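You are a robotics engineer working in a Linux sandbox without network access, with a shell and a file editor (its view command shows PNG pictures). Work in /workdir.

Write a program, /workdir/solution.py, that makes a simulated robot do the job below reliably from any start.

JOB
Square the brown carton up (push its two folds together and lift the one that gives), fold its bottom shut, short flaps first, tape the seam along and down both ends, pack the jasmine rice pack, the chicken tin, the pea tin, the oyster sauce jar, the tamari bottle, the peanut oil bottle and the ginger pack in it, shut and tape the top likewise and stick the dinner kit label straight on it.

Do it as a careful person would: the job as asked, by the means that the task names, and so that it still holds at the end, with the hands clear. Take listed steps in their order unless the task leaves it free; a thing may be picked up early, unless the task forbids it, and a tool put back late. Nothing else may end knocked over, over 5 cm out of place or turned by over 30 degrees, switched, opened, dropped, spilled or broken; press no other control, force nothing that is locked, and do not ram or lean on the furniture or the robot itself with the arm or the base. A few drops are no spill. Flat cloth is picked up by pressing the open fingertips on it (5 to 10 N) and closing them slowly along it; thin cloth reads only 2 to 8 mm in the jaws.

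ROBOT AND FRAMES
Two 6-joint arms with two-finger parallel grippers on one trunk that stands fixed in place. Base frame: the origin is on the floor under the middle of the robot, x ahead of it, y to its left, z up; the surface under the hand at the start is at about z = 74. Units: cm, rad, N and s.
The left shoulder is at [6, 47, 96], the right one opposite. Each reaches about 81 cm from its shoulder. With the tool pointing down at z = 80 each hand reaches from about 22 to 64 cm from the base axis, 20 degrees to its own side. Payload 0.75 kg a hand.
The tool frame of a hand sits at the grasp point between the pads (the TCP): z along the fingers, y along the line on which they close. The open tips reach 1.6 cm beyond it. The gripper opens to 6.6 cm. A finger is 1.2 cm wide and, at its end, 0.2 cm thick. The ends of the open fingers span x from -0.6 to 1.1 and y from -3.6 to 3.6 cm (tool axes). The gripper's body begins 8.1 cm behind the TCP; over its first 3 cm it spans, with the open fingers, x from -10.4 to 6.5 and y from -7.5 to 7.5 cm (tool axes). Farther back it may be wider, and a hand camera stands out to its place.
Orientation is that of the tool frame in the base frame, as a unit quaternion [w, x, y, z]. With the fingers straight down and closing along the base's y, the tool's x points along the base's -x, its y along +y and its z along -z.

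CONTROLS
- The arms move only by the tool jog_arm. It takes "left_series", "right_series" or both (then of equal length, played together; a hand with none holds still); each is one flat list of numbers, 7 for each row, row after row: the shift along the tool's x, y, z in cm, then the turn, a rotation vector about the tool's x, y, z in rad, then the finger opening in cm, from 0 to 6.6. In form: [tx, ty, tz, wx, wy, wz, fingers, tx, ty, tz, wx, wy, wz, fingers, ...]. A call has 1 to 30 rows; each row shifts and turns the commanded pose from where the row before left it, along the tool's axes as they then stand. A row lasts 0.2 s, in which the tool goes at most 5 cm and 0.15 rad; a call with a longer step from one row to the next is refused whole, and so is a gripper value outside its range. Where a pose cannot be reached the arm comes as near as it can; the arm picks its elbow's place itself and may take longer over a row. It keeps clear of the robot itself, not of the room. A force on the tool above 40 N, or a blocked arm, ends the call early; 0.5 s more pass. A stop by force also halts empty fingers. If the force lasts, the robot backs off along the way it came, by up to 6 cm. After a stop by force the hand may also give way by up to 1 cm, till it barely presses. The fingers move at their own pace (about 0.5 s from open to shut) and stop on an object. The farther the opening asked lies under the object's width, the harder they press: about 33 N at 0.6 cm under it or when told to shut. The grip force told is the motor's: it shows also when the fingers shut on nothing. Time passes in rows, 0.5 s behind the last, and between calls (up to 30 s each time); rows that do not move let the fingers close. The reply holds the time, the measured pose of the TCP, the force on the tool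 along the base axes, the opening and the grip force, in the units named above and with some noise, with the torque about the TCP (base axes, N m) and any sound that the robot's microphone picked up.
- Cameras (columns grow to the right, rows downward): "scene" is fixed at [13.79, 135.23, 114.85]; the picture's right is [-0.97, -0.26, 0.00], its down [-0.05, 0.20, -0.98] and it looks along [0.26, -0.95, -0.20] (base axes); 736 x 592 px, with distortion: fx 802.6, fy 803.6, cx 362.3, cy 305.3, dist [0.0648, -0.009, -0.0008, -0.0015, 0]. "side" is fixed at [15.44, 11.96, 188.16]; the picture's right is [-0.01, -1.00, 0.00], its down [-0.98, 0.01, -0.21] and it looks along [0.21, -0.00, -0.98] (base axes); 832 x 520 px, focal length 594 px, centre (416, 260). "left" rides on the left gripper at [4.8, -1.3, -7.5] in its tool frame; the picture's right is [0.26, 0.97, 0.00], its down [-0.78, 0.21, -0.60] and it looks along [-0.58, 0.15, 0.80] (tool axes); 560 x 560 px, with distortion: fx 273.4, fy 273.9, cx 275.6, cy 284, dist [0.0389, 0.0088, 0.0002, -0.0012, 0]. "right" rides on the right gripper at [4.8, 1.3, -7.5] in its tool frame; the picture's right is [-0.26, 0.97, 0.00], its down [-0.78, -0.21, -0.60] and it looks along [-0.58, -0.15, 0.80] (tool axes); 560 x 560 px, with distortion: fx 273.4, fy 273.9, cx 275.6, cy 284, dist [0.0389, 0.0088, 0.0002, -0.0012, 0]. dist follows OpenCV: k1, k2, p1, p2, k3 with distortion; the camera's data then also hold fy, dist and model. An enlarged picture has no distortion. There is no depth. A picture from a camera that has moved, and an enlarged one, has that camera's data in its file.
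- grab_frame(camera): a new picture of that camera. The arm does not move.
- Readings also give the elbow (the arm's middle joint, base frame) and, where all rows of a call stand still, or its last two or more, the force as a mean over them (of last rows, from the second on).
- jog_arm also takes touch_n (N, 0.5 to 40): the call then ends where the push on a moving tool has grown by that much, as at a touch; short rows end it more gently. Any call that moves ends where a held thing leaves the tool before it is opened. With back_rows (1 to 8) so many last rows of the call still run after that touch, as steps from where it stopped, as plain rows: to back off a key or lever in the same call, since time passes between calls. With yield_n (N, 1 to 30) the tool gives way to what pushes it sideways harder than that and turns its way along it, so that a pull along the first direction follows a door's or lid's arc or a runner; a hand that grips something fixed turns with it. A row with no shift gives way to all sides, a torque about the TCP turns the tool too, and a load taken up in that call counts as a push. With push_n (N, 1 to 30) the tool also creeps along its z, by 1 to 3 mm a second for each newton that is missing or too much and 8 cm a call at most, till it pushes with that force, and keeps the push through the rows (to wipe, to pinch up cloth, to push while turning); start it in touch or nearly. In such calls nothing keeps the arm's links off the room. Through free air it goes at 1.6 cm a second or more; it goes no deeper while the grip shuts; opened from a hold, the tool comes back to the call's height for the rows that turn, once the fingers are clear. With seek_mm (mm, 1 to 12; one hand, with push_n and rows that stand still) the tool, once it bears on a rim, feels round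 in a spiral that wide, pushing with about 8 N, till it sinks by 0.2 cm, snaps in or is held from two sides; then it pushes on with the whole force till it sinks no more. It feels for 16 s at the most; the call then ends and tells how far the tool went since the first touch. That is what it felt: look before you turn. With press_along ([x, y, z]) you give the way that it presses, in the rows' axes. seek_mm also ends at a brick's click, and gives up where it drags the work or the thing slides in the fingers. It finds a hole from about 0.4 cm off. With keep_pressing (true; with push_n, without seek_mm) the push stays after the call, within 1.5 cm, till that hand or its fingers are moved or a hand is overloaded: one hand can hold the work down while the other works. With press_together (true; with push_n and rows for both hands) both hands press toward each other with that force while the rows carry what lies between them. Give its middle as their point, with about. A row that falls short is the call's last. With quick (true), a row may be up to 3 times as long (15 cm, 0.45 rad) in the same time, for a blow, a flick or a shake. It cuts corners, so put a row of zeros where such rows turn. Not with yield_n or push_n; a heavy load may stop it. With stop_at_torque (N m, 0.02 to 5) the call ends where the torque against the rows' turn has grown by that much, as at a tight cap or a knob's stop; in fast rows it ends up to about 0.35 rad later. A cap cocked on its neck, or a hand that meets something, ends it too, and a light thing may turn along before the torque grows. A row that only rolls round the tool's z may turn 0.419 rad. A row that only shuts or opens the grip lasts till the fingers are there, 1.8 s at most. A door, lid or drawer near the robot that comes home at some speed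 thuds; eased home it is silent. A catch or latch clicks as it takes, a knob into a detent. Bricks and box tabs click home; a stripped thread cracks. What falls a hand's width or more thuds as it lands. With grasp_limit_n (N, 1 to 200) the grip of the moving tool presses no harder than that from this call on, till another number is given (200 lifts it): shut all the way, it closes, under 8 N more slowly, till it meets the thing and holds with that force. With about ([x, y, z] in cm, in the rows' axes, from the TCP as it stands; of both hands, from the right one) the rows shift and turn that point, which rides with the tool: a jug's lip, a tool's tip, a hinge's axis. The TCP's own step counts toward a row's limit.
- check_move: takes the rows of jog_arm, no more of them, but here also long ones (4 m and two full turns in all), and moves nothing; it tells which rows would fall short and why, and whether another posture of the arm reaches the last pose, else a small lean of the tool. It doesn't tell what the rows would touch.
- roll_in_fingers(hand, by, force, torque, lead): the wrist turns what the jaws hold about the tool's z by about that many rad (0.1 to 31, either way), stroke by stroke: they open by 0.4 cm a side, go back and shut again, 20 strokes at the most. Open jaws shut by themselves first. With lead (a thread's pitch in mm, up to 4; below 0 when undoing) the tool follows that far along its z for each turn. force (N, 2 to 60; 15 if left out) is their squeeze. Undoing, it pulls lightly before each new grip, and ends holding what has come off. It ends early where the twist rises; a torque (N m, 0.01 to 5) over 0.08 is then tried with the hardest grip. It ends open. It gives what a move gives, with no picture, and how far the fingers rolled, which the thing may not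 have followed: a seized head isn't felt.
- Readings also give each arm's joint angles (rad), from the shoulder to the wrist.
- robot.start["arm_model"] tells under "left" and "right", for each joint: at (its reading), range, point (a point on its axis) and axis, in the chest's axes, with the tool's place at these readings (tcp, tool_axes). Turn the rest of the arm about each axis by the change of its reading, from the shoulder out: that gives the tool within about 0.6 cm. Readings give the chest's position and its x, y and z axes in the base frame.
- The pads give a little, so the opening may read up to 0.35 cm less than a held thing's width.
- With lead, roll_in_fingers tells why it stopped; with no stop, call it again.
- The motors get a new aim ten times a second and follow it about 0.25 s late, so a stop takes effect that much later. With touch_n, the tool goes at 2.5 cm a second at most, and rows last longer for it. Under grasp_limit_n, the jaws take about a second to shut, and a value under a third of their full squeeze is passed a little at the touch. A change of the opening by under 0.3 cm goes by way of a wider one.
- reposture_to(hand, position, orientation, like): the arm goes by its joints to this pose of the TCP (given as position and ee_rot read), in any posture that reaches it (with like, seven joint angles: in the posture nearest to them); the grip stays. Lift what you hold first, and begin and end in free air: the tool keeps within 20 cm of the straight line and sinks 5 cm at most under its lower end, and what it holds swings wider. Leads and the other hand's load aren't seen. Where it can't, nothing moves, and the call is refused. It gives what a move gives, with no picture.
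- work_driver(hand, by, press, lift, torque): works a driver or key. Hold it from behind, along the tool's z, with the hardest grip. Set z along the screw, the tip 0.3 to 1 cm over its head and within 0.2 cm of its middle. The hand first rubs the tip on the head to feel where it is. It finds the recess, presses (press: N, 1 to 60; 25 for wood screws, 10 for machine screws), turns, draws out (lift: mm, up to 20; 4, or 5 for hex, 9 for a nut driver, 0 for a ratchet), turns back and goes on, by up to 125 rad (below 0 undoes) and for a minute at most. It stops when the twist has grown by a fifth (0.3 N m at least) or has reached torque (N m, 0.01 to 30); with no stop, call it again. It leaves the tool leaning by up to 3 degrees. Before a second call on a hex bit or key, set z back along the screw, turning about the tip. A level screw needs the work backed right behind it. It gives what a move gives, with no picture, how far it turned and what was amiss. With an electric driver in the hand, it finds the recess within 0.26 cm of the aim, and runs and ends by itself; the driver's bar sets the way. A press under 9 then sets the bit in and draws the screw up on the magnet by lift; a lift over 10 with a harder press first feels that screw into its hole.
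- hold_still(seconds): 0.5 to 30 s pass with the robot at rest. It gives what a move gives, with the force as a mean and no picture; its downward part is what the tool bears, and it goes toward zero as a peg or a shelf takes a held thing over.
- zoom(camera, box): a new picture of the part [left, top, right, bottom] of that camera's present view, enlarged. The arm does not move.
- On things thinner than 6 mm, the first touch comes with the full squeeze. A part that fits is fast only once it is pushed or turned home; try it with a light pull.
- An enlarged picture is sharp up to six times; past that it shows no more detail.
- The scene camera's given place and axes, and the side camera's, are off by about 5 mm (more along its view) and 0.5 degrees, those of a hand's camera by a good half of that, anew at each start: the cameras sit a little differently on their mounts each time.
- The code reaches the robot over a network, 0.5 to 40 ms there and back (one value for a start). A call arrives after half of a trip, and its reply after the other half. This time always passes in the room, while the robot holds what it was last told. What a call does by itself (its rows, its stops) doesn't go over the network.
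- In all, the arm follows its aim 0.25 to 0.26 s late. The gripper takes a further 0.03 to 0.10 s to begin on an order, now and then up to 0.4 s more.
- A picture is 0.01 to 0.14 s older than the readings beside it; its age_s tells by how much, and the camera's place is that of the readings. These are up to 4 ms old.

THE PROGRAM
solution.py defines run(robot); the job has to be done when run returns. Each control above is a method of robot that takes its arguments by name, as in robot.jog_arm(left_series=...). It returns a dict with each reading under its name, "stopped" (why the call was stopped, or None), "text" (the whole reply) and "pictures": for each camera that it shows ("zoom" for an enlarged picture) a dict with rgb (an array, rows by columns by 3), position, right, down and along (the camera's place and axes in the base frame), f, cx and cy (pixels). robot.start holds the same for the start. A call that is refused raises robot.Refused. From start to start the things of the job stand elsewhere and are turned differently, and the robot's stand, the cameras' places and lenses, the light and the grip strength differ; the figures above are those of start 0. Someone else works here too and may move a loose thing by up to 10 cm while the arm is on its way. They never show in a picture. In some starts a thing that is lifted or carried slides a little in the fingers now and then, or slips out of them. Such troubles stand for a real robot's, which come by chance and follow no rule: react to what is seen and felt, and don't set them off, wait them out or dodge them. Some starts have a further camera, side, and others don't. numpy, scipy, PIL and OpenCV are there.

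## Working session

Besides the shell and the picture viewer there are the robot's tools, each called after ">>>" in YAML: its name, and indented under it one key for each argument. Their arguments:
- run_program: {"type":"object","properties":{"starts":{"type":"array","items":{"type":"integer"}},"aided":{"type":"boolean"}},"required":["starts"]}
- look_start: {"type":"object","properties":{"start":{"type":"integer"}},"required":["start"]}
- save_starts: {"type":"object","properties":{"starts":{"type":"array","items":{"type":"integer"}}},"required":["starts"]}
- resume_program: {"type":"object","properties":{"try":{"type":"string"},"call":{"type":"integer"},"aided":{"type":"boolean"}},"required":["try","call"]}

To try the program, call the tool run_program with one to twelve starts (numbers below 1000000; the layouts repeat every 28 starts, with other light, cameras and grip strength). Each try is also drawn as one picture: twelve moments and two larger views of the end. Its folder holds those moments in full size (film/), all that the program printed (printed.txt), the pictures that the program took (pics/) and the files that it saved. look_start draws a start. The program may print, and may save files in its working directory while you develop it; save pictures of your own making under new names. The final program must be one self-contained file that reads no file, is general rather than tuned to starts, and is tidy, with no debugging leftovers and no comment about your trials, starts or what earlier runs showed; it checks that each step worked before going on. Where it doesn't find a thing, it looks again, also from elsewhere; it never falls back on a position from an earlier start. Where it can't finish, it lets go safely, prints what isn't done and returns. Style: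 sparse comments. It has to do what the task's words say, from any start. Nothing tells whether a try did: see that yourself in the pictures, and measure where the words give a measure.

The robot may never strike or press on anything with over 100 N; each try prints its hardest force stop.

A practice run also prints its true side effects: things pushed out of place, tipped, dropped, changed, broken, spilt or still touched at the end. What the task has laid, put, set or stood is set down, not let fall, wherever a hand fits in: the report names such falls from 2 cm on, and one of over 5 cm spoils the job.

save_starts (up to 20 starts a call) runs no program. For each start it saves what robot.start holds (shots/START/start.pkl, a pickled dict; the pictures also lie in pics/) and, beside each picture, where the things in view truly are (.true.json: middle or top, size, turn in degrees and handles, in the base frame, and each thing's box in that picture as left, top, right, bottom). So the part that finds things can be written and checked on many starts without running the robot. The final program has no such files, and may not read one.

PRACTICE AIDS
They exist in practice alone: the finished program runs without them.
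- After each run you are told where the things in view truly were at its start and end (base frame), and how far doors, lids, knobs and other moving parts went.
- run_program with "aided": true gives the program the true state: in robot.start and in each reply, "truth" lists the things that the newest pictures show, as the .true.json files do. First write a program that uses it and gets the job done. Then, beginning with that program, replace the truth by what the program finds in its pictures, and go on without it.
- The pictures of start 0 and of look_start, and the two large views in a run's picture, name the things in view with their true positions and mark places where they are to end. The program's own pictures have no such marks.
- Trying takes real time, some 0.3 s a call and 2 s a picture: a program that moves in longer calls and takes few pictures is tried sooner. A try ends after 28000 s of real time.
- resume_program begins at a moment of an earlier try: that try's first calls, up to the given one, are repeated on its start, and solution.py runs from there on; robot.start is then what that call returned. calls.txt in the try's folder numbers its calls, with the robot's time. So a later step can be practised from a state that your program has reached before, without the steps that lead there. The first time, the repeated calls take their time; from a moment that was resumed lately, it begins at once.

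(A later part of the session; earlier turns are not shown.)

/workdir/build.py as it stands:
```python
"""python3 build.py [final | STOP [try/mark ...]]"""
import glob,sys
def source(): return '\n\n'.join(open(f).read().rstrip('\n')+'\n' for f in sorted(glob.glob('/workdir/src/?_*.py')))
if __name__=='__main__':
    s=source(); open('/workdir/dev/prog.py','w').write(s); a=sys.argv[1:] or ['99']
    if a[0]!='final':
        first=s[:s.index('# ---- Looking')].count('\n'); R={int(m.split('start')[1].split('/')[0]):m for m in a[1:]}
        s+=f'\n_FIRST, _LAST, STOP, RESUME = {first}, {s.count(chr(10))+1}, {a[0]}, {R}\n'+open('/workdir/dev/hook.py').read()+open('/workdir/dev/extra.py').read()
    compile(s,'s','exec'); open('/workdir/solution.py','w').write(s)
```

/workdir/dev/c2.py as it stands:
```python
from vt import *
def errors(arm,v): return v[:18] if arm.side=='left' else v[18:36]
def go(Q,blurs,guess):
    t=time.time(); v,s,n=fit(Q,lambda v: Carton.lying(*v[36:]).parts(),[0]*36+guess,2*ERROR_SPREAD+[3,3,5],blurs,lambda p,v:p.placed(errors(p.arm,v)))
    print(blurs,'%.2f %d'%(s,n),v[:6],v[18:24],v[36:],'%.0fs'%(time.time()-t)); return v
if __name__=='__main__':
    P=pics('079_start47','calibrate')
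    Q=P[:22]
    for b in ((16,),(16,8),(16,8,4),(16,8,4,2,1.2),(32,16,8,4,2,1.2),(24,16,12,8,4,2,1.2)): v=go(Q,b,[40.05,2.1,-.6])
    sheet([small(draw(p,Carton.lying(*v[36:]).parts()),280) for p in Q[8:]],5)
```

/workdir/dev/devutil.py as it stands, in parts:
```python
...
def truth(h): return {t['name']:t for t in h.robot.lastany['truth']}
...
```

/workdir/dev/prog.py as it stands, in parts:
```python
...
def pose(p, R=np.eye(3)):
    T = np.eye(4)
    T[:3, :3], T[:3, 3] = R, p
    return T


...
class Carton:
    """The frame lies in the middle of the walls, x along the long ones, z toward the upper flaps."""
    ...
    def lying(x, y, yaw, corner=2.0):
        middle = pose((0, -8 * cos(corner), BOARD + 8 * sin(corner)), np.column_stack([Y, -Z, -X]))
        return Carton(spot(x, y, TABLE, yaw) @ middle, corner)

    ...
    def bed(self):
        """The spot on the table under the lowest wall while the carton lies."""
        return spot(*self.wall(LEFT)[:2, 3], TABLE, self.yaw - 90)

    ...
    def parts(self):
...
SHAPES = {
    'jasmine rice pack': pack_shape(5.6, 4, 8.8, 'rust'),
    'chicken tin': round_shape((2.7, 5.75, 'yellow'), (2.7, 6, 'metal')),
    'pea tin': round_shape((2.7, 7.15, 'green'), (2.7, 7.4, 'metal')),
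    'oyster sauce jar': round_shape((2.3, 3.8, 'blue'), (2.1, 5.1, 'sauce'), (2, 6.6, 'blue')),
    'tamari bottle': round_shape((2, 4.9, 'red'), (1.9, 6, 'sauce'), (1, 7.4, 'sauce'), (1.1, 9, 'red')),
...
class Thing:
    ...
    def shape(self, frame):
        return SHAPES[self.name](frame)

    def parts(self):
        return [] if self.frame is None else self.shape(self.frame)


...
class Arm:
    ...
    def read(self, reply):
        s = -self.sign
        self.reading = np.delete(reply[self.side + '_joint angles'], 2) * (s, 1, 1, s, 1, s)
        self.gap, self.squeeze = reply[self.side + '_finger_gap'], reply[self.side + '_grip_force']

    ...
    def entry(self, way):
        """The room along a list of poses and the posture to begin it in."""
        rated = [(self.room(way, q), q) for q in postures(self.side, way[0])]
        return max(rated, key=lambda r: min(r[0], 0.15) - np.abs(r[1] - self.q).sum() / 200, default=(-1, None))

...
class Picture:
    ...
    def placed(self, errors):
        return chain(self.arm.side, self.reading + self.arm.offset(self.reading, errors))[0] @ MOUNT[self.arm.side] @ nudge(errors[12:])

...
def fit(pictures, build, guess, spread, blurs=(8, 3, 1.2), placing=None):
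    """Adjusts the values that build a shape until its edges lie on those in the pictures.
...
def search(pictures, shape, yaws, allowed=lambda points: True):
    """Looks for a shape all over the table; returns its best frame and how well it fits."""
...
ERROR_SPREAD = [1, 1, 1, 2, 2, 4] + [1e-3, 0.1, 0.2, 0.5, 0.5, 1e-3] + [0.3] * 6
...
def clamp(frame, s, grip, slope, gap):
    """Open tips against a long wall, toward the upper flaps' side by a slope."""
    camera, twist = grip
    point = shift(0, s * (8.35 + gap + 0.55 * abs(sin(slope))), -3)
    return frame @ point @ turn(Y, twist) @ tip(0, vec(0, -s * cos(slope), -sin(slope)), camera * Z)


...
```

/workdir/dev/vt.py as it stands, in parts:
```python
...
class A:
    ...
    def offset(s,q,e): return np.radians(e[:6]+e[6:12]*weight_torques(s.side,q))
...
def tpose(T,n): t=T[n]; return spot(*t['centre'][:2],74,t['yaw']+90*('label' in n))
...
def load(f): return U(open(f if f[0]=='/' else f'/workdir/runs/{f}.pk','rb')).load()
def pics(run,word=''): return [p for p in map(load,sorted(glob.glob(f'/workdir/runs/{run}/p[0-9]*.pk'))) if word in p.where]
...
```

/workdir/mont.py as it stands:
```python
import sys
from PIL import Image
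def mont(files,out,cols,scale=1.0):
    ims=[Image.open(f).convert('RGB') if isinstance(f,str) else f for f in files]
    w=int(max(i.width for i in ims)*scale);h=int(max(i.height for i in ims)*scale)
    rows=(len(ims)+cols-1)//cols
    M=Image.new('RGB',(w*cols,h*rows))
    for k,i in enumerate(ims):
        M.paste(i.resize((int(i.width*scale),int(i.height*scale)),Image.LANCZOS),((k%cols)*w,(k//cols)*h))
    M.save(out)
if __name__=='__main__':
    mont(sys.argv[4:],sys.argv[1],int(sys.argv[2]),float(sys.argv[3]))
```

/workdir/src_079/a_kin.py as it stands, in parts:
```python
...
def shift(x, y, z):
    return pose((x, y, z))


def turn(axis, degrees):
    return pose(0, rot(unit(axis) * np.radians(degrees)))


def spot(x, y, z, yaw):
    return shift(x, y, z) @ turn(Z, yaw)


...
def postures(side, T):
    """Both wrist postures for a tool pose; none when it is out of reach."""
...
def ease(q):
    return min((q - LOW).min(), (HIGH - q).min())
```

```bash
cd /workdir/dev && cat > c4.py <<'E'
from c2 import *
import io,contextlib
for d in sorted(glob.glob('/workdir/runs/07[89]_*')):
    Q=pics(d.split('/')[-1],'calibrate')[:22]
    if len(Q)<22: continue
    c=load(d+'/m1.pk')[-1].carton; g=[*c.bed[:2,3],c.yaw-90]; o=[]
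    for off in ((0,0,0),(-7,3,8)):
        v,s,n=fit(Q,lambda v: Carton.lying(*v[36:]).parts(),[0]*36+list(np.add(g,off)),2*ERROR_SPREAD+[3,3,5],(48,28,16,8,4,2,1.2),lambda p,v:p.placed(errors(p.arm,v)))
        o.append('%.2f %s'%(s,(v[36:]-g).round(1)))
    print(d[-11:],*o,flush=True)
E
python3 c4.py > /tmp/c4.txt 2>&1 &
cd /workdir/dev && cat > to1.py <<'E'
from vt import *
cell=load('079_start47/m9')[-1]
for a in cell.arms: a.hands=cell
def way(start,s, grip, direction):
    begin = [shift(0, 0, z) @ clamp(start, s, grip, slope, gap) for z, slope, gap in ((6, 42, 4), (0, 42, 2), (0, 42, -1), (9, 35, -1))]
    end = [shift(0, 0, z) @ clamp(cell.top_site @ turn(Y, 180), s, grip, -slope, gap)
           for z, slope, gap in ((11, 35, -1), (3, 41, -0.8), (0.3, 42, -0.4), (0.3, 42, 2.5), (8, 42, 5))]
    return begin + [clamp(spot(41, -1, 97, -5) @ turn(Y, direction * a), s, grip, 0, -1) for a in range(0, 181, 20)] + end
if __name__=='__main__':
  print(cell.top_site[:2,3],cell.right.errors[:12])
  for direction in (1,-1):
    for arm in cell.arms:
        print(direction,arm.side,[(c,t,round(arm.entry(way(cell.carton.frame,arm.sign,(c,t),direction))[0],2)) for c in (1,-1) for t in (0,-8,8,-16,16,-25,25)])
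  arm=cell.right
  for direction in (1,-1):
   for c in (1,-1):
    w=way(cell.carton.frame,-1,(c,0),direction)
    for q in postures('right',w[0]):
        o=[]
        for T in w:
            q=min(postures('right',T),key=lambda p:np.abs(p-q).sum()); o.append(q)
        o=np.array(o); print(direction,c,o[0],o.min(0),o.max(0),np.array([ease(q-arm.offset(q)) for q in o]).round(2))
E
python3 to1.py; grep -n -A12 "^def ease\|^LOW\|^def postures" ../src/a_kin.py
```

```text
[37. -1.] [ 2.46  0.24  0.05 -4.63 -1.45 -1.51  0.    0.04 -0.14  0.07  0.15  0.  ]
1 left [(1, 0, np.float64(0.27)), (1, -8, np.float64(0.37)), (1, 8, np.float64(0.13)), (1, -16, np.float64(0.34)), (1, 16, np.float64(-0.02)), (1, -25, np.float64(0.19)), (1, 25, -1), (-1, 0, np.float64(0.37)), (-1, -8, np.float64(0.44)), (-1, 8, np.float64(0.29)), (-1, -16, np.float64(0.35)), (-1, 16, np.float64(0.18)), (-1, -25, np.float64(0.19)), (-1, 25, -1)]
1 right [(1, 0, -1), (1, -8, -1), (1, 8, -1), (1, -16, -1), (1, 16, np.float64(0.4)), (1, -25, -1), (1, 25, np.float64(0.41)), (-1, 0, -1), (-1, -8, -1), (-1, 8, -1), (-1, -16, -1), (-1, 16, np.float64(0.27)), (-1, -25, -1), (-1, 25, np.float64(0.39))]
-1 left [(1, 0, np.float64(0.36)), (1, -8, np.float64(0.43)), (1, 8, np.float64(0.28)), (1, -16, np.float64(0.48)), (1, 16, np.float64(0.18)), (1, -25, np.float64(0.34)), (1, 25, -1), (-1, 0, np.float64(0.26)), (-1, -8, np.float64(0.37)), (-1, 8, np.float64(0.13)), (-1, -16, np.float64(0.47)), (-1, 16, np.float64(-0.03)), (-1, -25, np.float64(0.33)), (-1, 25, -1)]
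-1 right [(1, 0, -1), (1, -8, -1), (1, 8, -1), (1, -16, -1), (1, 16, np.float64(0.24)), (1, -25, -1), (1, 25, np.float64(0.41)), (-1, 0, -1), (-1, -8, -1), (-1, 8, -1), (-1, -16, -1), (-1, 16, np.float64(0.39)), (-1, -25, -1), (-1, 25, np.float64(0.39))]
1 1 [ 1.11  0.01  2.34 -1.76  0.17 -1.22] [ 0.49 -0.05  2.02 -2.55 -1.27 -2.64] [1.11 0.53 2.39 0.02 0.28 0.67] [0.46 0.49 0.6  0.59 0.44 0.58 0.59 0.6  0.62 0.63 0.65 0.66 0.67 0.67 0.57 0.56 0.54 0.43 0.4 ]
1 1 [ 1.11  0.01  2.34  1.38 -0.17  1.92] [ 0.49 -0.05  2.02  0.   -0.31 -2.84] [1.11 0.53 2.39 2.11 1.27 3.05] [ 0.46  0.31  0.39  0.59  0.7   0.72  0.69  0.66  0.65  0.65  0.36 -0.03  0.23  0.61  0.57  0.56  0.54  0.43  0.4 ]
1 -1 [ 1.11  0.01  2.32 -1.67  0.16  1.82] [ 0.49 -0.05  2.03 -3.14 -1.26 -2.85] [ 1.11  0.52  2.41 -1.04  0.33  3.05] [ 0.47  0.35  0.44  0.61  0.59  0.59  0.6   0.61  0.62  0.63  0.36 -0.03  0.22  0.59 -0.   -0.01 -0.01 -0.01  0.  ]
1 -1 [ 1.11  0.01  2.32  1.47 -0.16 -1.32] [ 0.49 -0.05  2.03  0.   -0.33 -2.63] [1.11 0.52 2.41 2.1  1.26 3.14] [ 0.47  0.5   0.61  0.61  0.45  0.73  0.7   0.68  0.67  0.67  0.68  0.7   0.73  0.77 -0.11 -0.12 -0.12 -0.12 -0.11]
-1 1 [ 1.11  0.01  2.34 -1.76  0.17 -1.22] [ 0.44 -0.05  1.92 -2.55 -1.27 -2.96] [1.11 0.54 2.39 0.02 0.28 3.01] [0.46 0.49 0.6  0.59 0.44 0.12 0.01 0.33 0.62 0.63 0.64 0.65 0.66 0.67 0.57 0.56 0.54 0.43 0.4 ]
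-1 1 [ 1.11  0.01  2.34  1.38 -0.17  1.92] [ 0.44 -0.05  1.92  0.   -0.31 -2.47] [1.11 0.54 2.39 2.07 1.27 2.71] [0.46 0.31 0.39 0.59 0.7  0.69 0.69 0.7  0.72 0.74 0.78 0.81 0.81 0.61 0.57 0.56 0.54 0.43 0.4 ]
-1 -1 [ 1.11  0.01  2.32 -1.67  0.16  1.82] [ 0.45 -0.05  1.94 -3.14 -1.26 -2.48] [ 1.11  0.53  2.41 -1.08  0.33  2.67] [ 0.47  0.35  0.44  0.61  0.59  0.59  0.6   0.61  0.62  0.63  0.64  0.65  0.66  0.59 -0.   -0.01 -0.01 -0.01  0.  ]
-1 -1 [ 1.11  0.01  2.32  1.47 -0.16 -1.32] [ 0.45 -0.05  1.94  0.   -0.33 -2.95] [1.11 0.53 2.41 2.06 1.26 3.14] [ 0.47  0.5   0.61  0.61  0.45  0.12  0.01  0.33  0.65  0.75  0.78  0.81  0.8   0.77 -0.11 -0.12 -0.12 -0.12 -0.11]
126:LOW = vec(-3.05, -1.81, 0.45, -3.05, -1.83, -3.05)
127-HIGH = vec(3.05, 1.22, 2.8, 3.05, 2.19, 3.05)
128-
129-
130-def chain(side, q):
131-    """The tool pose, and a point on each joint's axis with its direction."""
132-    R0 = rot(Z * q[0])
133-    elbow = SHOULDER[side] + R0 @ rot(Y * (q[1] + KINK))[:, 2] * UPPER
134-    R2 = R0 @ rot(Y * (q[1] + q[2]))
135-    wrist = elbow + R2[:, 2] * FORE
136-    R3 = R2 @ rot(Z * q[3])
137-    R = R3 @ rot(Y * q[4]) @ rot(Z * q[5])
138-    points = np.array([SHOULDER[side], SHOULDER[side], elbow, wrist, wrist, wrist])
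--
152:def postures(side, T):
153-    """Both wrist postures for a tool pose; none when it is out of reach."""
154-    w = T[:3, 3] - T[:3, 2] * HAND - SHOULDER[side]
155-    d = norm(w)
156-    if not 12 < d < UPPER + FORE - 0.3:
157-        return []
158-    bend = np.arccos((d * d - UPPER ** 2 - FORE ** 2) / (2 * UPPER * FORE))
159-    q0 = np.arctan2(w[1], w[0])
160-    q1 = np.arccos(w[2] / d) - np.arctan2(FORE * np.sin(bend), UPPER + FORE * np.cos(bend)) - KINK
161-    q2 = bend + KINK
162-    W = (rot(Z * q0) @ rot(Y * (q1 + q2))).T @ T[:3, :3]
163-    q3, q4, q5 = np.arctan2(W[1, 2], W[0, 2]), np.arccos(np.clip(W[2, 2], -1, 1)), np.arctan2(W[2, 1], -W[2, 0])
164-    return [vec(q0, q1, q2, q3, q4, q5), vec(q0, q1, q2, wrap(q3 + np.pi), -q4, wrap(q5 + np.pi))]
--
178:def ease(q):
179-    return min((q - LOW).min(), (HIGH - q).min())
```

```bash
cd /workdir && python3 mont.py v/a.jpg 2 1 runs/079_start43/v_0108_jasm.jpg runs/079_start43/v_0111_jasm.jpg; grep -h "sight" runs/07[689]*/log.txt | grep -v "jasm(0.[345],-0.[4578])" | cut -c1-70; cat /tmp/c4.txt
```

```text
  sight 338 q0.86 moved 1.0 tape(-0.7,-0.1)-1
  sight 100 q0.23 moved inf pea (-0.7,0.4)
  sight 152 q0.53 moved 1.2 ging(0.9,-1.1)1
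  sight 409 q0.13 moved inf oyst(-0.2,0.4)
  sight 359 q0.84 moved 1.2 jasm(-0.1,0.0)-1
  sight 163 q0.53 moved 1.5 jasm(-0.7,-1.1)1
  sight 135 q0.34 moved 1.2 ging(-0.8,-0.5)3
  sight 490 q0.70 moved 1.3 ging(-0.9,0.5)1
  sight 152 q0.56 moved 1.4 jasm(-1.3,-0.1)15
  sight 155 q0.67 moved 1.9 jasm(-0.9,-0.2)-2
  sight 158 q0.63 moved 1.1 jasm(-1.1,0.0)7
  sight 173 q0.57 moved 1.1 jasm(-0.6,-0.9)2
  sight 379 q0.59 moved 1.4 jasm(-0.3,-0.0)0
  sight 466 q0.64 moved 1.3 ging(0.5,0.2)-0
  sight 140 q0.53 moved 1.2 ging(1.0,0.2)1
  sight 359 q0.64 moved 1.2 jasm(0.2,-0.0)-1
  sight 491 q0.58 moved 1.2 ging(0.1,-0.0)-0
  sight 419 q0.63 moved 1.0 oyst(1.0,-0.3)
  sight 385 q0.11 moved inf chic(-0.3,-0.2)
  sight 316 q0.85 moved 2.0 tape(-0.1,0.5)1
  sight 416 q0.19 moved inf pea (-0.2,-0.5)
  sight 507 q0.66 moved 1.3 ging(0.6,-0.2)1
  sight 517 q0.68 moved 1.1 ging(1.0,0.3)0
  sight 338 q0.72 moved 1.8 tape(-0.5,0.1)-0
  sight 624 q0.73 moved 1.6 tape(-0.6,-0.0)-1
```

View /workdir/v/a.jpg

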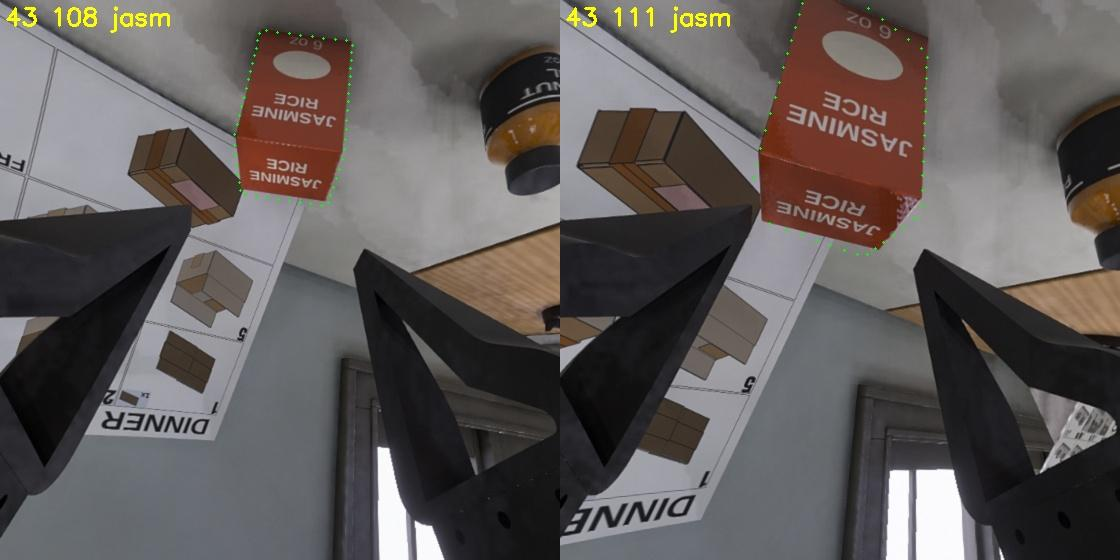

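```bash
cd /workdir/dev && cat > s2.py <<'E'
from vt import *
import re,collections
def ref(p,shape,frame,sz):
    def moved(v): return spot(*frame[:3, 3] + v[:3], v[3]) @ pose(0, frame[:3, :3])
    v,s,_=fit([p],lambda v:shape(moved(v)),(0,0,0,0),(1.5,1.5,sz,15),(12,5,2)); return np.r_[v,s]
O=collections.defaultdict(list)
for d in sorted(glob.glob('/workdir/runs/079_*')):
    for f in sorted(glob.glob(d+'/v_*')):
        m=re.search(r'v_(\d+)_(\w+)\.jpg',f); n=[k for k in list(SHAPES)[:7] if k[:4].strip()==m[2]]
        if not n or not os.path.exists(f'{d}/p{m[1]}.pk'): continue
        p=load(f'{d}/p{m[1]}.pk'); t=p.truth.get(n[0])
        if not t or t['tilt']>3 or 'sight' not in p.where.split()[-1]: continue
        F=spot(*t['centre'][:2],74,t['yaw']); O[n[0],'1194' in p.where].append([ref(p,SHAPES[n[0]],F,sz) for sz in (1e-3,.5)])
pickle.dump(dict(O),open('/tmp/s2.pk','wb'))
for k in sorted(O):
    a=np.array(O[k]); print(k,len(a),'rms',np.sqrt((a**2).mean(0))[:,:4].round(2).tolist(),'maxyaw',np.abs(a[:,:,3]).max(0).round(),'sup',a[:,:,4].mean(0),a[:,:,4].min(0),'z',a[:,1,2].mean().round(2),a[:,1,2].min().round(2),a[:,1,2].max().round(2))
E
time python3 s2.py; cat /tmp/c4.txt
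```

```text
('chicken tin', False) 20 rms [[0.4, 0.34, 0.0, 0.25], [0.43, 0.38, 0.32, 0.09]] maxyaw [1. 0.] sup [0.71 0.75] [0.56 0.57] z -0.27 -0.68 0.12
('chicken tin', True) 20 rms [[0.38, 0.35, 0.0, 0.14], [0.39, 0.35, 0.38, 0.07]] maxyaw [0. 0.] sup [0.65 0.7 ] [0.42 0.61] z -0.31 -0.73 0.07
('ginger pack', False) 19 rms [[0.42, 0.33, 0.0, 0.75], [0.43, 0.31, 0.23, 0.6]] maxyaw [2. 1.] sup [0.66 0.67] [0.47 0.47] z -0.22 -0.33 -0.02
('ginger pack', True) 19 rms [[0.36, 0.26, 0.0, 1.08], [0.38, 0.3, 0.25, 0.59]] maxyaw [3. 2.] sup [0.67 0.7 ] [0.42 0.44] z -0.24 -0.37 -0.1
('jasmine rice pack', False) 33 rms [[0.36, 0.4, 0.0, 1.04], [0.5, 0.37, 0.38, 0.34]] maxyaw [2. 1.] sup [0.74 0.8 ] [0.41 0.42] z -0.35 -0.57 -0.09
('jasmine rice pack', True) 29 rms [[0.35, 0.56, 0.0, 7.8], [0.48, 0.38, 0.36, 0.29]] maxyaw [16.  1.] sup [0.64 0.77] [0.36 0.39] z -0.33 -0.53 -0.05
('oyster sauce jar', False) 18 rms [[0.36, 0.33, 0.0, 0.11], [0.42, 0.35, 0.2, 0.03]] maxyaw [0. 0.] sup [0.63 0.64] [0.56 0.56] z -0.15 -0.57 0.03
('oyster sauce jar', True) 18 rms [[0.35, 0.31, 0.0, 0.13], [0.37, 0.31, 0.15, 0.03]] maxyaw [0. 0.] sup [0.53 0.54] [0.41 0.42] z -0.07 -0.48 0.11
('pea tin', False) 19 rms [[0.34, 0.35, 0.0, 0.27], [0.38, 0.36, 0.35, 0.1]] maxyaw [0. 0.] sup [0.71 0.76] [0.64 0.7 ] z -0.33 -0.59 -0.05
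('pea tin', True) 19 rms [[0.35, 0.32, 0.0, 0.18], [0.35, 0.32, 0.4, 0.07]] maxyaw [0. 0.] sup [0.64 0.7 ] [0.47 0.56] z -0.34 -0.62 -0.0
('peanut oil bottle', False) 14 rms [[0.37, 0.3, 0.0, 0.06], [0.41, 0.31, 0.17, 0.02]] maxyaw [0. 0.] sup [0.78 0.79] [0.68 0.68] z -0.13 -0.31 0.01
('peanut oil bottle', True) 14 rms [[0.38, 0.3, 0.0, 0.05], [0.44, 0.32, 0.17, 0.05]] maxyaw [0. 0.] sup [0.71 0.73] [0.63 0.63] z -0.15 -0.32 -0.02
('tamari bottle', False) 15 rms [[0.32, 0.34, 0.0, 0.04], [0.33, 0.34, 0.11, 0.02]] maxyaw [0. 0.] sup [0.83 0.83] [0.8 0.8] z -0.08 -0.23 0.01
('tamari bottle', True) 15 rms [[0.32, 0.34, 0.0, 0.06], [0.33, 0.34, 0.13, 0.04]] maxyaw [0. 0.] sup [0.8  0.81] [0.7  0.72] z -0.1 -0.29 0.03
078_start28 0.95 [-0.   0.  -0.1] 0.95 [-0.   0.  -0.1]
078_start33 0.89 [-0.1  0.1  0.1] 0.90 [-0.1  0.1  0.1]
078_start39 0.96 [-0. -0. -0.] 0.96 [-0. -0. -0.]
real	0m11.423s
user	0m9.759s
sys	0m0.267s
```

```bash
cd /workdir && grep -E "^(20[1-9]|21[0-4]|23[2-9]|24[0-5]|26[3-9]|27[0-5]) " runs/079_start55/moves.txt | sed -E 's/open_up://; s/squeeze:[0-9]+//' | cut -c1-230; echo; for s in 42 56; do grep -E "open_up:14(1[0-9]|2[0-4])" runs/079_start$s/moves.txt | grep -v slide_to | sed -E 's/open_up://; s/squeeze:[0-9]+//' | cut -c1-230; done
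```

```text
201 280.1 1416 | l (45.7,27.4,79.5) e(0.1,0.3,0.1) F[-8, 2, 4] g0.0  S=2 C(46.2,13.4,74.2) y-89 t0
202 283.5 1416 | r (47.0,-15.5,79.9) e(0.2,0.1,0.3) F[0, 1, 4] g0.0  S=2 C(46.2,13.4,74.2) y-89 t0
203 285.2 1417 | l (45.7,27.4,75.5) e(0.2,0.2,0.0) F[-12, 5, 10] g0.0 P2-0.8 | r (46.6,-16.0,75.3) e(-0.2,-0.4,-0.3) F[-1, -2, 9] g0.0 P4-0.1  S=2 C(46.2,13.4,74.2) y-89 t0
204 286.8 1419 | r (46.7,-13.1,75.9) e(0.2,0.1,0.3) F[-9, -6, 2] g0.0  S=2 C(46.3,14.6,74.2) y-89 t0
205 287.9 1421  | l (45.8,26.7,76.0) e(0.1,-0.7,0.5) F[-7, 2, 4] g0.0 P8-5.9 | r (46.8,-12.0,76.3) e(0.3,1.3,0.9) F[-5, -5, 4] g0.0 P8-6.6  S=2 C(46.3,14.3,74.4) y-89 t1
206 289.4 1421  | l (45.0,24.7,76.8) e(-0.8,-2.7,1.3) F[-4, 1, 2] g0.0 P20-17.9 | r (46.3,-9.5,79.1) e(-0.3,3.5,1.5) F[0, 0, -5] g0.0 P20-19.4  S=2 C(46.1,12.4,74.2) y-88 t0
207 290.6 1421  | l (45.1,24.6,76.8) e(-0.7,-2.8,1.4) F[-4, 1, 1] g0.0 P20-18.8 | r (46.1,-9.0,80.8) e(-0.4,3.6,1.1) F[0, 0, -6] g0.0 P20-21.4  S=2 C(46.1,12.4,74.2) y-88 t0
208 292.5 1421  | l (45.8,26.1,76.2) e(0.1,-1.3,0.7) F[0, 0, 2] g0.0 P8-8.3 | r (46.1,-8.9,84.4) e(-0.3,1.5,-0.0) F[0, -1, -5] g0.0 P8-8.6  S=2 C(46.1,12.4,74.2) y-88 t0
209 294.3 1421  | l (45.9,26.4,76.1) e(0.2,-1.0,0.6) F[-3, 0, 4] g0.0 P6-6.9 | r (46.0,-6.5,87.8) e(-0.3,1.0,0.3) F[-8, -6, -1] g0.0 P6-6.5  S=2 C(46.1,12.4,74.2) y-88 t0
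210 296.8 1423  | l (45.9,23.0,76.2) e(0.0,-0.6,0.6) F[-7, 3, 5] g0.0 P4-4.1 | r (45.9,-0.6,91.3) e(-0.2,0.6,-0.1) F[-14, -13, -2] g0.0 P4-3.9  S=2 C(46.1,11.8,74.2) y-88 t0
211 298.6 1424 | r (47.0,-20.0,97.2) e(0.1,0.2,-0.5) F[10, 5, 0] g0.0  S=2 C(46.1,11.8,74.2) y-88 t0
212 300.3 1429 | l (45.9,27.6,76.2) e(0.2,-0.3,0.5) F[8, -4, -1] g0.0  S=2 C(45.9,16.7,74.2) y-90 t0
213 301.7 1430 | l (45.9,27.8,87.7) e(0.2,-0.1,-0.1) F[-1, -1, -5] g0.0  S=2 C(45.8,16.8,74.2) y-90 t0
214 303.7 1431 | l (33.8,42.0,107.6) e(-0.1,0.0,0.0) F[7, -2, 4] g6.62  S=2 C(45.8,16.8,74.2) y-90 t0
232 328.9 1416 | l (47.3,28.3,79.9) e(0.4,0.1,0.4) F[-8, 1, 2] g0.0  S=2 C(46.9,14.5,74.2) y-92 t0
233 332.4 1416 | r (46.1,-14.6,80.0) e(0.2,-0.0,0.4) F[1, 0, 2] g0.0  S=2 C(46.9,14.5,74.2) y-92 t0
234 334.4 1417 | l (47.4,28.4,75.5) e(0.5,0.2,0.0) F[-4, 1, 4] g0.0 P2-2.2 | r (45.7,-14.9,75.4) e(-0.2,-0.3,-0.2) F[-3, -4, 17] g0.0 P4+1.6  S=2 C(46.9,14.5,74.2) y-92 t0
235 335.9 1419 | r (46.0,-12.1,76.1) e(0.2,0.0,0.3) F[-8, -6, 2] g0.0  S=2 C(47.0,15.6,74.2) y-92 t0
236 337.0 1421  | l (47.3,27.5,76.1) e(-0.1,-0.9,0.6) F[-9, 2, 3] g0.0 P8-5.7 | r (45.8,-10.7,76.6) e(0.1,1.5,1.0) F[-7, -4, 3] g0.0 P8-6.4  S=2 C(46.9,15.1,74.3) y-92 t1
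237 338.4 1421  | l (46.7,25.4,76.9) e(-0.7,-3.0,1.4) F[-6, 2, 2] g0.0 P20-18.8 | r (45.5,-8.4,79.4) e(-0.3,3.6,1.7) F[0, -1, -5] g0.0 P20-19.0  S=2 C(46.6,13.5,74.2) y-91 t0
238 339.5 1421  | l (46.7,25.4,76.9) e(-0.7,-3.0,1.4) F[-5, 1, 2] g0.0 P20-19.0 | r (45.3,-8.1,81.1) e(-0.5,3.4,1.3) F[-1, 0, -5] g0.0 P20-20.9  S=2 C(46.6,13.5,74.2) y-91 t0
239 341.5 1421  | l (47.4,27.0,76.3) e(-0.1,-1.4,0.9) F[-3, 1, 2] g0.0 P8-8.1 | r (45.4,-7.9,84.5) e(-0.4,1.3,-0.1) F[0, -1, -6] g0.0 P8-8.8  S=2 C(46.6,13.5,74.2) y-91 t0
240 343.2 1421  | l (47.5,27.3,76.2) e(0.1,-1.1,0.7) F[-1, -1, 3] g0.0 P6-6.7 | r (45.5,-5.4,88.1) e(-0.3,1.0,0.4) F[-10, -8, 0] g0.0 P6-6.4  S=2 C(46.6,13.5,74.2) y-91 t0
241 345.8 1423  | l (47.3,23.9,76.2) e(-0.1,-0.7,0.6) F[-8, 2, 5] g0.0 P4-3.9 | r (45.6,0.5,91.3) e(-0.3,0.6,-0.2) F[-13, -13, -3] g0.0 P4-4.4  S=2 C(46.6,13.2,74.2) y-91 t0
242 347.5 1424 | r (45.8,-19.1,97.3) e(-0.0,-0.0,-0.4) F[10, 5, -1] g0.0  S=2 C(46.7,13.2,74.2) y-91 t0
243 349.2 1429 | l (47.7,28.5,76.3) e(0.2,-0.4,0.6) F[7, -5, -1] g0.0  S=2 C(46.7,18.0,74.2) y-93 t0
244 350.6 1430 | l (47.7,29.0,87.6) e(0.3,0.1,-0.1) F[-2, 0, -5] g0.0  S=2 C(46.6,18.2,74.2) y-93 t0
245 352.5 1431 | l (33.9,41.8,107.8) e(0.0,-0.2,0.1) F[7, -1, 3] g6.61  S=2 C(46.6,18.2,74.2) y-93 t0
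263 378.3 1416 | l (46.6,28.4,79.7) e(0.1,0.1,0.3) F[-7, 1, 2] g0.0  S=2 C(46.7,14.5,74.2) y-92 t0
264 381.9 1416 | r (45.5,-14.4,79.9) e(-0.0,0.0,0.3) F[2, 1, 4] g0.0  S=2 C(46.7,14.5,74.2) y-92 t0
265 383.6 1417 | l (46.7,28.5,75.5) e(0.2,0.1,0.1) F[-12, 4, 10] g0.0 P2-1.0 | r (45.2,-14.9,75.3) e(-0.3,-0.4,-0.3) F[-3, -3, 12] g0.0 P4-0.0  S=2 C(46.7,14.5,74.2) y-92 t0
266 385.2 1419 | r (45.4,-12.0,75.8) e(0.2,0.1,0.1) F[-8, -6, 2] g0.0  S=2 C(46.8,15.7,74.2) y-92 t0
267 386.3 1421  | l (46.9,28.4,75.8) e(0.3,-0.0,0.3) F[-8, 12, 3] g0.0 P8-1.4 | r (45.6,-11.6,76.0) e(0.4,0.5,0.6) F[-10, -14, 3] g0.0 P8-2.1  S=2 C(46.9,16.1,74.2) y-92 t0
268 387.9 1421  | l (46.8,28.3,76.1) e(0.1,-0.1,0.6) F[-5, 26, 1] g0.0 P20-5.3 | r (46.4,-11.4,78.2) e(1.2,0.5,0.6) F[-3, -26, -3] g0.0 P20-7.7  S=12 C(47.1,16.0,74.4) y-91 t1
269 389.0 1421  | l (46.8,28.3,76.2) e(0.2,-0.1,0.7) F[-6, 24, 2] g0.0 P20-6.3 | r (46.8,-10.8,80.8) e(1.6,0.7,1.0) F[-2, -24, 1] g0.0 P20-10.4  S=22 C(47.2,15.9,74.4) y-90 t1
270 391.0 1421  | l (46.9,28.4,75.9) e(0.3,-0.1,0.4) F[-3, 8, 1] g0.0 P8-4.3 | r (45.7,-8.7,84.6) e(0.4,0.5,0.1) F[-1, -9, -2] g0.0 P8-4.3  S=37 C(47.3,15.9,74.3) y-91 t1
271 392.7 1421  | l (46.9,28.2,75.8) e(0.3,-0.3,0.3) F[0, 4, 0] g0.0 P6-3.1 | r (45.4,-5.8,88.0) e(0.1,0.6,0.4) F[-9, -11, 1] g0.0 P6-4.1  S=54 C(47.1,15.6,74.3) y-91 t0
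272 395.3 1423  | l (46.4,24.2,76.0) e(-0.2,-0.5,0.3) F[-8, 3, 3] g0.0 P4-2.9 | r (45.3,0.3,91.2) e(-0.1,0.3,-0.2) F[-12, -13, -2] g0.0 P4-3.6  S=94 C(46.5,11.4,74.5) y-91 t2
273 397.0 1424 | r (45.2,-18.9,97.3) e(-0.2,0.1,-0.3) F[10, 6, 0] g0.0  S=31 C(46.5,11.3,74.4) y-91 t1
274 398.8 1429 | l (46.5,29.1,75.5) e(-0.2,0.1,-0.3) F[8, -1, -5] g0.0  S=31 C(46.5,11.3,74.2) y-91 t0
275 400.2 1430 | l (46.7,29.1,87.8) e(0.1,0.2,-0.0) F[-2, 0, -6] g0.0  S=31 C(46.5,11.3,74.2) y-91 t0

120 189.3 1416 | l (47.2,31.0,79.6) e(0.3,0.1,0.2) F[-7, 1, 3] g0.0  S=2 C(46.1,17.4,74.2) y-91 t0
121 192.8 1416 | r (45.5,-12.1,79.4) e(0.0,-0.1,-0.2) F[3, 2, 3] g0.0  S=2 C(46.1,17.4,74.2) y-91 t0
122 194.6 1417 | l (47.1,31.0,75.3) e(0.2,0.2,-0.1) F[-6, 2, 4] g0.0 P2+0.4 | r (45.2,-12.5,75.3) e(-0.3,-0.5,-0.2) F[-4, -6, 16] g0.0 P4-1.7  S=2 C(46.1,17.4,74.2) y-91 t0
123 196.1 1419 | r (45.3,-9.8,75.5) e(-0.0,-0.2,-0.2) F[-10, -8, 3] g0.0  S=2 C(46.2,18.4,74.2) y-92 t0
124 197.3 1421  | l (47.3,31.0,75.5) e(0.2,0.0,0.2) F[-5, 10, 2] g0.0 P8-2.9 | r (45.6,-9.2,75.8) e(0.3,0.4,0.3) F[-6, -14, 4] g0.0 P8-2.5  S=2 C(46.4,19.0,74.2) y-92 t0
125 198.6 1421  | l (47.2,30.9,76.0) e(0.1,-0.1,0.7) F[-6, 26, 2] g0.0 P20-7.0 | r (46.3,-9.2,77.4) e(1.1,0.2,-0.1) F[-3, -27, -3] g0.0 P20-6.2  S=10 C(46.5,18.9,74.4) y-90 t1
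126 199.8 1421  | l (47.2,30.8,76.0) e(0.1,-0.2,0.7) F[-7, 25, 2] g0.0 P20-8.0 | r (46.9,-8.4,80.6) e(1.6,0.5,0.9) F[-3, -26, 2] g0.0 P20-8.9  S=22 C(46.7,18.8,74.5) y-90 t2
127 201.8 1421  | l (47.5,30.8,75.7) e(0.4,-0.2,0.4) F[1, 8, 2] g0.0 P8-5.1 | r (45.8,-6.4,84.6) e(0.4,0.3,0.0) F[-2, -11, -1] g0.0 P8-4.0  S=37 C(46.8,18.8,74.3) y-91 t1
128 203.6 1421  | l (47.6,30.9,75.6) e(0.5,-0.1,0.3) F[2, 6, 1] g0.0 P6-4.5 | r (45.7,-3.6,87.6) e(0.2,0.3,0.0) F[-10, -14, 2] g0.0 P6-3.8  S=51 C(46.8,18.7,74.3) y-91 t1
129 206.1 1423  | l (46.8,26.9,75.6) e(-0.1,-0.3,0.2) F[-7, 4, 3] g0.0 P4-2.9 | r (45.5,2.7,91.3) e(-0.1,0.4,0.0) F[-11, -13, 2] g0.0 P4-4.3  S=93 C(46.3,14.5,74.5) y-90 t2
130 207.9 1424 | r (45.1,-16.6,97.1) e(-0.3,0.0,-0.5) F[10, 5, 1] g0.0  S=30 C(46.2,14.1,74.4) y-90 t1
160 240.3 1416 | l (46.9,31.0,79.5) e(0.1,0.3,0.1) F[-8, 0, 3] g0.02  S=2 C(46.2,17.5,74.2) y-90 t0
161 242.1 1416 | r (45.9,-11.9,79.7) e(0.0,0.2,0.2) F[-8, -7, 2] g0.0  S=2 C(46.2,17.5,74.2) y-90 t0
162 243.8 1417 | l (46.7,31.2,75.3) e(-0.0,0.4,-0.1) F[-11, 4, 11] g0.02 P2-2.7 | r (45.8,-12.1,75.5) e(-0.2,-0.0,-0.1) F[-9, -9, 14] g0.0 P4-3.9  S=2 C(46.2,17.5,74.2) y-90 t0
163 245.4 1419 | r (45.9,-9.6,75.9) e(0.1,0.1,0.0) F[-7, -6, 4] g0.0  S=2 C(46.3,18.8,74.2) y-91 t0
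164 246.5 1421  | l (46.7,31.1,75.4) e(-0.0,-0.1,0.1) F[-4, 8, 3] g0.02 P8-2.5 | r (46.2,-9.1,76.1) e(0.4,0.6,0.4) F[-6, -14, 3] g0.0 P8-2.0  S=2 C(46.4,19.3,74.2) y-90 t0
165 247.8 1421  | l (46.6,31.0,75.7) e(-0.1,-0.2,0.4) F[-6, 24, 2] g0.02 P20-7.4 | r (47.0,-8.9,77.9) e(1.2,0.6,0.2) F[3, -22, -2] g0.0 P20-7.3  S=10 C(46.5,19.2,74.3) y-89 t1
166 249.0 1421  | l (46.5,30.9,75.8) e(-0.2,-0.2,0.5) F[-6, 22, 1] g0.02 P20-8.3 | r (47.4,-8.2,80.8) e(1.6,0.8,0.9) F[-2, -22, 0] g0.0 P20-10.7  S=21 C(46.6,19.1,74.3) y-88 t1
167 250.9 1421  | l (46.8,30.9,75.5) e(0.0,-0.2,0.2) F[-5, 7, 4] g0.02 P8-5.5 | r (46.3,-6.5,84.2) e(0.4,0.3,-0.4) F[1, -9, -3] g0.0 P8-4.6  S=34 C(46.6,19.1,74.2) y-89 t0
168 252.7 1421  | l (46.8,30.9,75.4) e(0.0,-0.2,0.1) F[1, 4, 2] g0.02 P6-3.7 | r (45.9,-3.4,87.7) e(0.1,0.6,-0.1) F[-9, -12, 1] g0.0 P6-4.7  S=51 C(46.6,19.0,74.2) y-89 t0
169 255.2 1423  | l (46.4,27.0,75.4) e(-0.3,-0.3,-0.1) F[-7, 4, 2] g0.02 P4-2.4 | r (45.9,2.6,91.4) e(-0.0,0.3,-0.1) F[-12, -15, 1] g0.0 P4-4.7  S=91 C(46.4,15.0,74.4) y-88 t1
170 256.9 1424 | r (46.1,-16.5,97.1) e(0.2,0.2,-0.4) F[11, 7, 0] g0.0  S=29 C(46.3,14.7,74.2) y-88 t0
```

```bash
cd /workdir/dev && cat > s3.py <<'E'
from vt import *
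import re,collections
def ref(p,shape,frame,sz):
    def moved(v): return spot(*frame[:3, 3] + v[:3], v[3]) @ pose(0, frame[:3, :3])
    v,s,_=fit([p],lambda v:shape(moved(v)),(0,0,0,0),(1.5,1.5,sz,15),(12,5,2)); return np.r_[v,s]
O=collections.defaultdict(list)
for d in sorted(glob.glob('/workdir/runs/07[89]_*')):
    for f in sorted(glob.glob(d+'/v_*')):
        m=re.search(r'v_(\d+)_(\w+)\.jpg',f); n={'tape':('tape gun','red tape gun'),'labe':('label feeder','dinner kit label')}.get(m[2])
        if not n or not os.path.exists(f'{d}/p{m[1]}.pk'): continue
        p=load(f'{d}/p{m[1]}.pk'); t=p.truth.get(n[1])
        if not t or t['tilt']>3 or 'sight' not in p.where.split()[-1]: continue
        F=tpose(p.truth,n[1]); r=[[ref(p,SHAPES[n[0]],F@turn(Z,a),sz) for sz in (1e-3,.5)] for a in (0,180)]; O[n[0]].append(max(r,key=lambda r:r[0][4]))
for k in sorted(O):
    a=np.array(O[k]); print(k,len(a),'mean',a.mean(0).round(2).tolist(),'sd',a.std(0).round(2).tolist(),'maxdiff',np.abs(a[:,0]-a[:,1]).max(0),a[:,:,4].min(0))
E
python3 s3.py
```

```text
label feeder 17 mean [[-0.27, 0.16, -0.0, -0.04, 0.85], [-0.07, 0.16, -0.18, 0.1, 0.88]] sd [[0.6, 0.39, 0.0, 0.46, 0.07], [0.46, 0.41, 0.22, 0.38, 0.04]] maxdiff [0.83 0.35 0.6  0.56 0.23] [0.64 0.83]
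```

```bash
cd /workdir && cat > dev/op.py <<'E'
import re,glob,sys,numpy as np
O=[]
for d in sorted(sum([glob.glob('/workdir/runs/%s_*'%a) for a in sys.argv[1:]],[])):
    L=[l for l in open(d+'/moves.txt').read().split('\n') if 'open_up' in l and 'slide_to' not in l and l[0]!=' ']
    for i,l in enumerate(L):
        if 'squeeze' in l and 'squeeze' not in L[i-1]:
            r=lambda l,s='r':(lambda m:(eval(m[1]),eval(m[2])))(re.search(r'\| %s \(([^)]*)\) e\(([^)]*)\)'%s,l))
            try: a,b,c=r(L[i-2]),r(L[i-1]),r(l); la,lc=r(L[i-2],'l'),r(l,'l')
            except Exception: continue
            S=[re.search(r'S=(\d+)',x) for x in L[i+1:i+5]]
            O.append((round(b[0][2]-a[0][2],1),round(c[0][2]-a[0][2],1),'touch',a[0][2],'lag',b[1][2],'left',round(lc[0][2]-la[0][2],1),[s and int(s[1]) for s in S],d[-11:]))
for o in sorted(O,key=lambda o:o[:2]): print(*o)
E
python3 dev/op.py 078 079
```

```text
0.1 0.2 touch 75.4 lag -0.1 left 0.1 [10, 20, 36, 51] 078_start40
0.1 0.4 touch 75.3 lag -0.2 left 0.0 [10, 21, 36, 52] 078_start49
0.2 0.3 touch 75.4 lag -0.1 left 0.1 [10, 20, 37, 52] 078_start53
0.2 0.3 touch 75.0 lag -0.1 left 0.1 [10, 20, 36, 51] 079_start29
0.2 0.4 touch 75.4 lag -0.1 left 0.1 [8, 20, 34, 50] 078_start54
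0.2 0.4 touch 75.2 lag -0.1 left 0.3 [11, 22, 37, 54] 079_start38
0.2 0.4 touch 75.3 lag -0.2 left 0.1 [10, 21, 35, 52] 079_start52
0.2 0.5 touch 75.3 lag -0.2 left 0.2 [10, 22, 37, 51] 079_start42
0.2 0.6 touch 75.4 lag -0.2 left 0.2 [11, 22, 35, 50] 079_start43
0.3 0.3 touch 75.2 lag -0.0 left 0.1 [10, 20, 37, 52] 078_start50
0.3 0.4 touch 75.5 lag -0.0 left -0.1 [11, 20, 36, 51] 078_start51
0.3 0.5 touch 75.4 lag -0.0 left 0.1 [11, 23, 37, 52] 078_start48
0.3 0.5 touch 75.1 lag -0.1 left 0.1 [10, 21, 35, 51] 079_start69
0.3 0.5 touch 75.2 lag -0.1 left 0.1 [10, 21, 35, 51] 079_start82
0.3 0.6 touch 75.4 lag -0.0 left 0.1 [10, 22, 35, 51] 079_start47
0.4 0.4 touch 75.6 lag 0.1 left 0.2 [10, 21, 36, 53] 078_start39
0.4 0.5 touch 75.0 lag 0.1 left 0.1 [10, 22, 36, 53] 078_start33
0.4 0.6 touch 75.5 lag 0.0 left 0.1 [10, 21, 34, 51] 079_start56
0.4 0.6 touch 75.6 lag 0.0 left 0.1 [12, 22, 38, 53] 079_start74
0.5 0.5 touch 75.5 lag 0.2 left 0.2 [11, 21, 38, 53] 078_start44
0.5 0.5 touch 75.7 lag 0.2 left 0.3 [12, 25, 38, 53] 079_start45
0.5 0.7 touch 75.4 lag 0.1 left 0.1 [11, 21, 36, 51] 078_start28
0.5 0.7 touch 75.3 lag 0.1 left 0.3 [12, 22, 37, 54] 079_start55
0.6 1.0 touch 75.3 lag 0.3 left 0.5 [2, 2, 2, 2] 079_start55
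0.7 1.2 touch 75.4 lag 0.3 left 0.6 [2, 2, 2, 2] 079_start55
0.7 1.3 touch 75.6 lag 0.3 left 0.5 [2, 2, 2, 2] 078_start41
```

```bash
cd /workdir && grep -h "heard" runs/07*/moves.txt | sed -E "s/.*'heard': '([^']*)'.*/\1/" | tr ',' '\n' | tr -d ' ' | sort | uniq -c; grep -E "crash|thud" runs/07*/moves.txt | cut -c1-90; cat /tmp/c4.txt; cd dev; sed -i "s/t\['tilt'\]>3/t['tilt']>8/" s3.py; python3 - <<'E'
from vt import *
for p in pics('079_start42','take_gun'): print(p.n,p.where,p.truth.get('red tape gun'))
E
ls ../runs/079_start42/v_* | grep -v carton | tr '\n' ' ' | sed 's#../runs/079_start42/##g'
```

```text
      1 crash
   1177 rip
    120 snap
      1 thud
runs/079_start38/moves.txt:   -- 405 {'heard': 'crash'}
runs/079_start43/moves.txt:   -- 393 {'heard': 'thud'}
078_start28 0.95 [-0.   0.  -0.1] 0.95 [-0.   0.  -0.1]
078_start33 0.89 [-0.1  0.1  0.1] 0.90 [-0.1  0.1  0.1]
078_start39 0.96 [-0. -0. -0.] 0.96 [-0. -0. -0.]
078_start40 0.86 [-0.1 -0.  -0.1] 0.86 [-0.1  0.  -0. ]
078_start41 0.87 [-0. -0. -0.] 0.87 [-0.1 -0.   0. ]
078_start44 0.78 [-0.1  0.1  0. ] 0.78 [-0.1  0.1  0. ]
204 tape:1865 run_gun:1824 take_gun:1719 approach:1682 sight:1087 None
492 tape:1865 run_gun:1824 take_gun:1719 approach:1682 sight:1087 None
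v_0078_chic.jpg v_0081_chic.jpg v_0094_ging.jpg v_0097_ging.jpg v_0204_tape.jpg v_0213_gun.jpg v_0216_gun.jpg v_0227_gun.jpg v_0309_jasm.jpg v_0312_jasm.jpg v_0331_chic.jpg v_0334_chic.jpg v_0355_pea.jpg v_0358_pea.jpg v_0377_oyst.jpg v_0380_oyst.jpg v_0399_tama.jpg v_0402_tama.jpg v_0421_pean.jpg v_0424_pean.jpg v_0443_ging.jpg v_0446_ging.jpg v_0492_tape.jpg v_0501_gun.jpg v_0504_gun.jpg v_0515_gun.jpg v_0565_labe.jpg v_0581_peeled.jpg 
```

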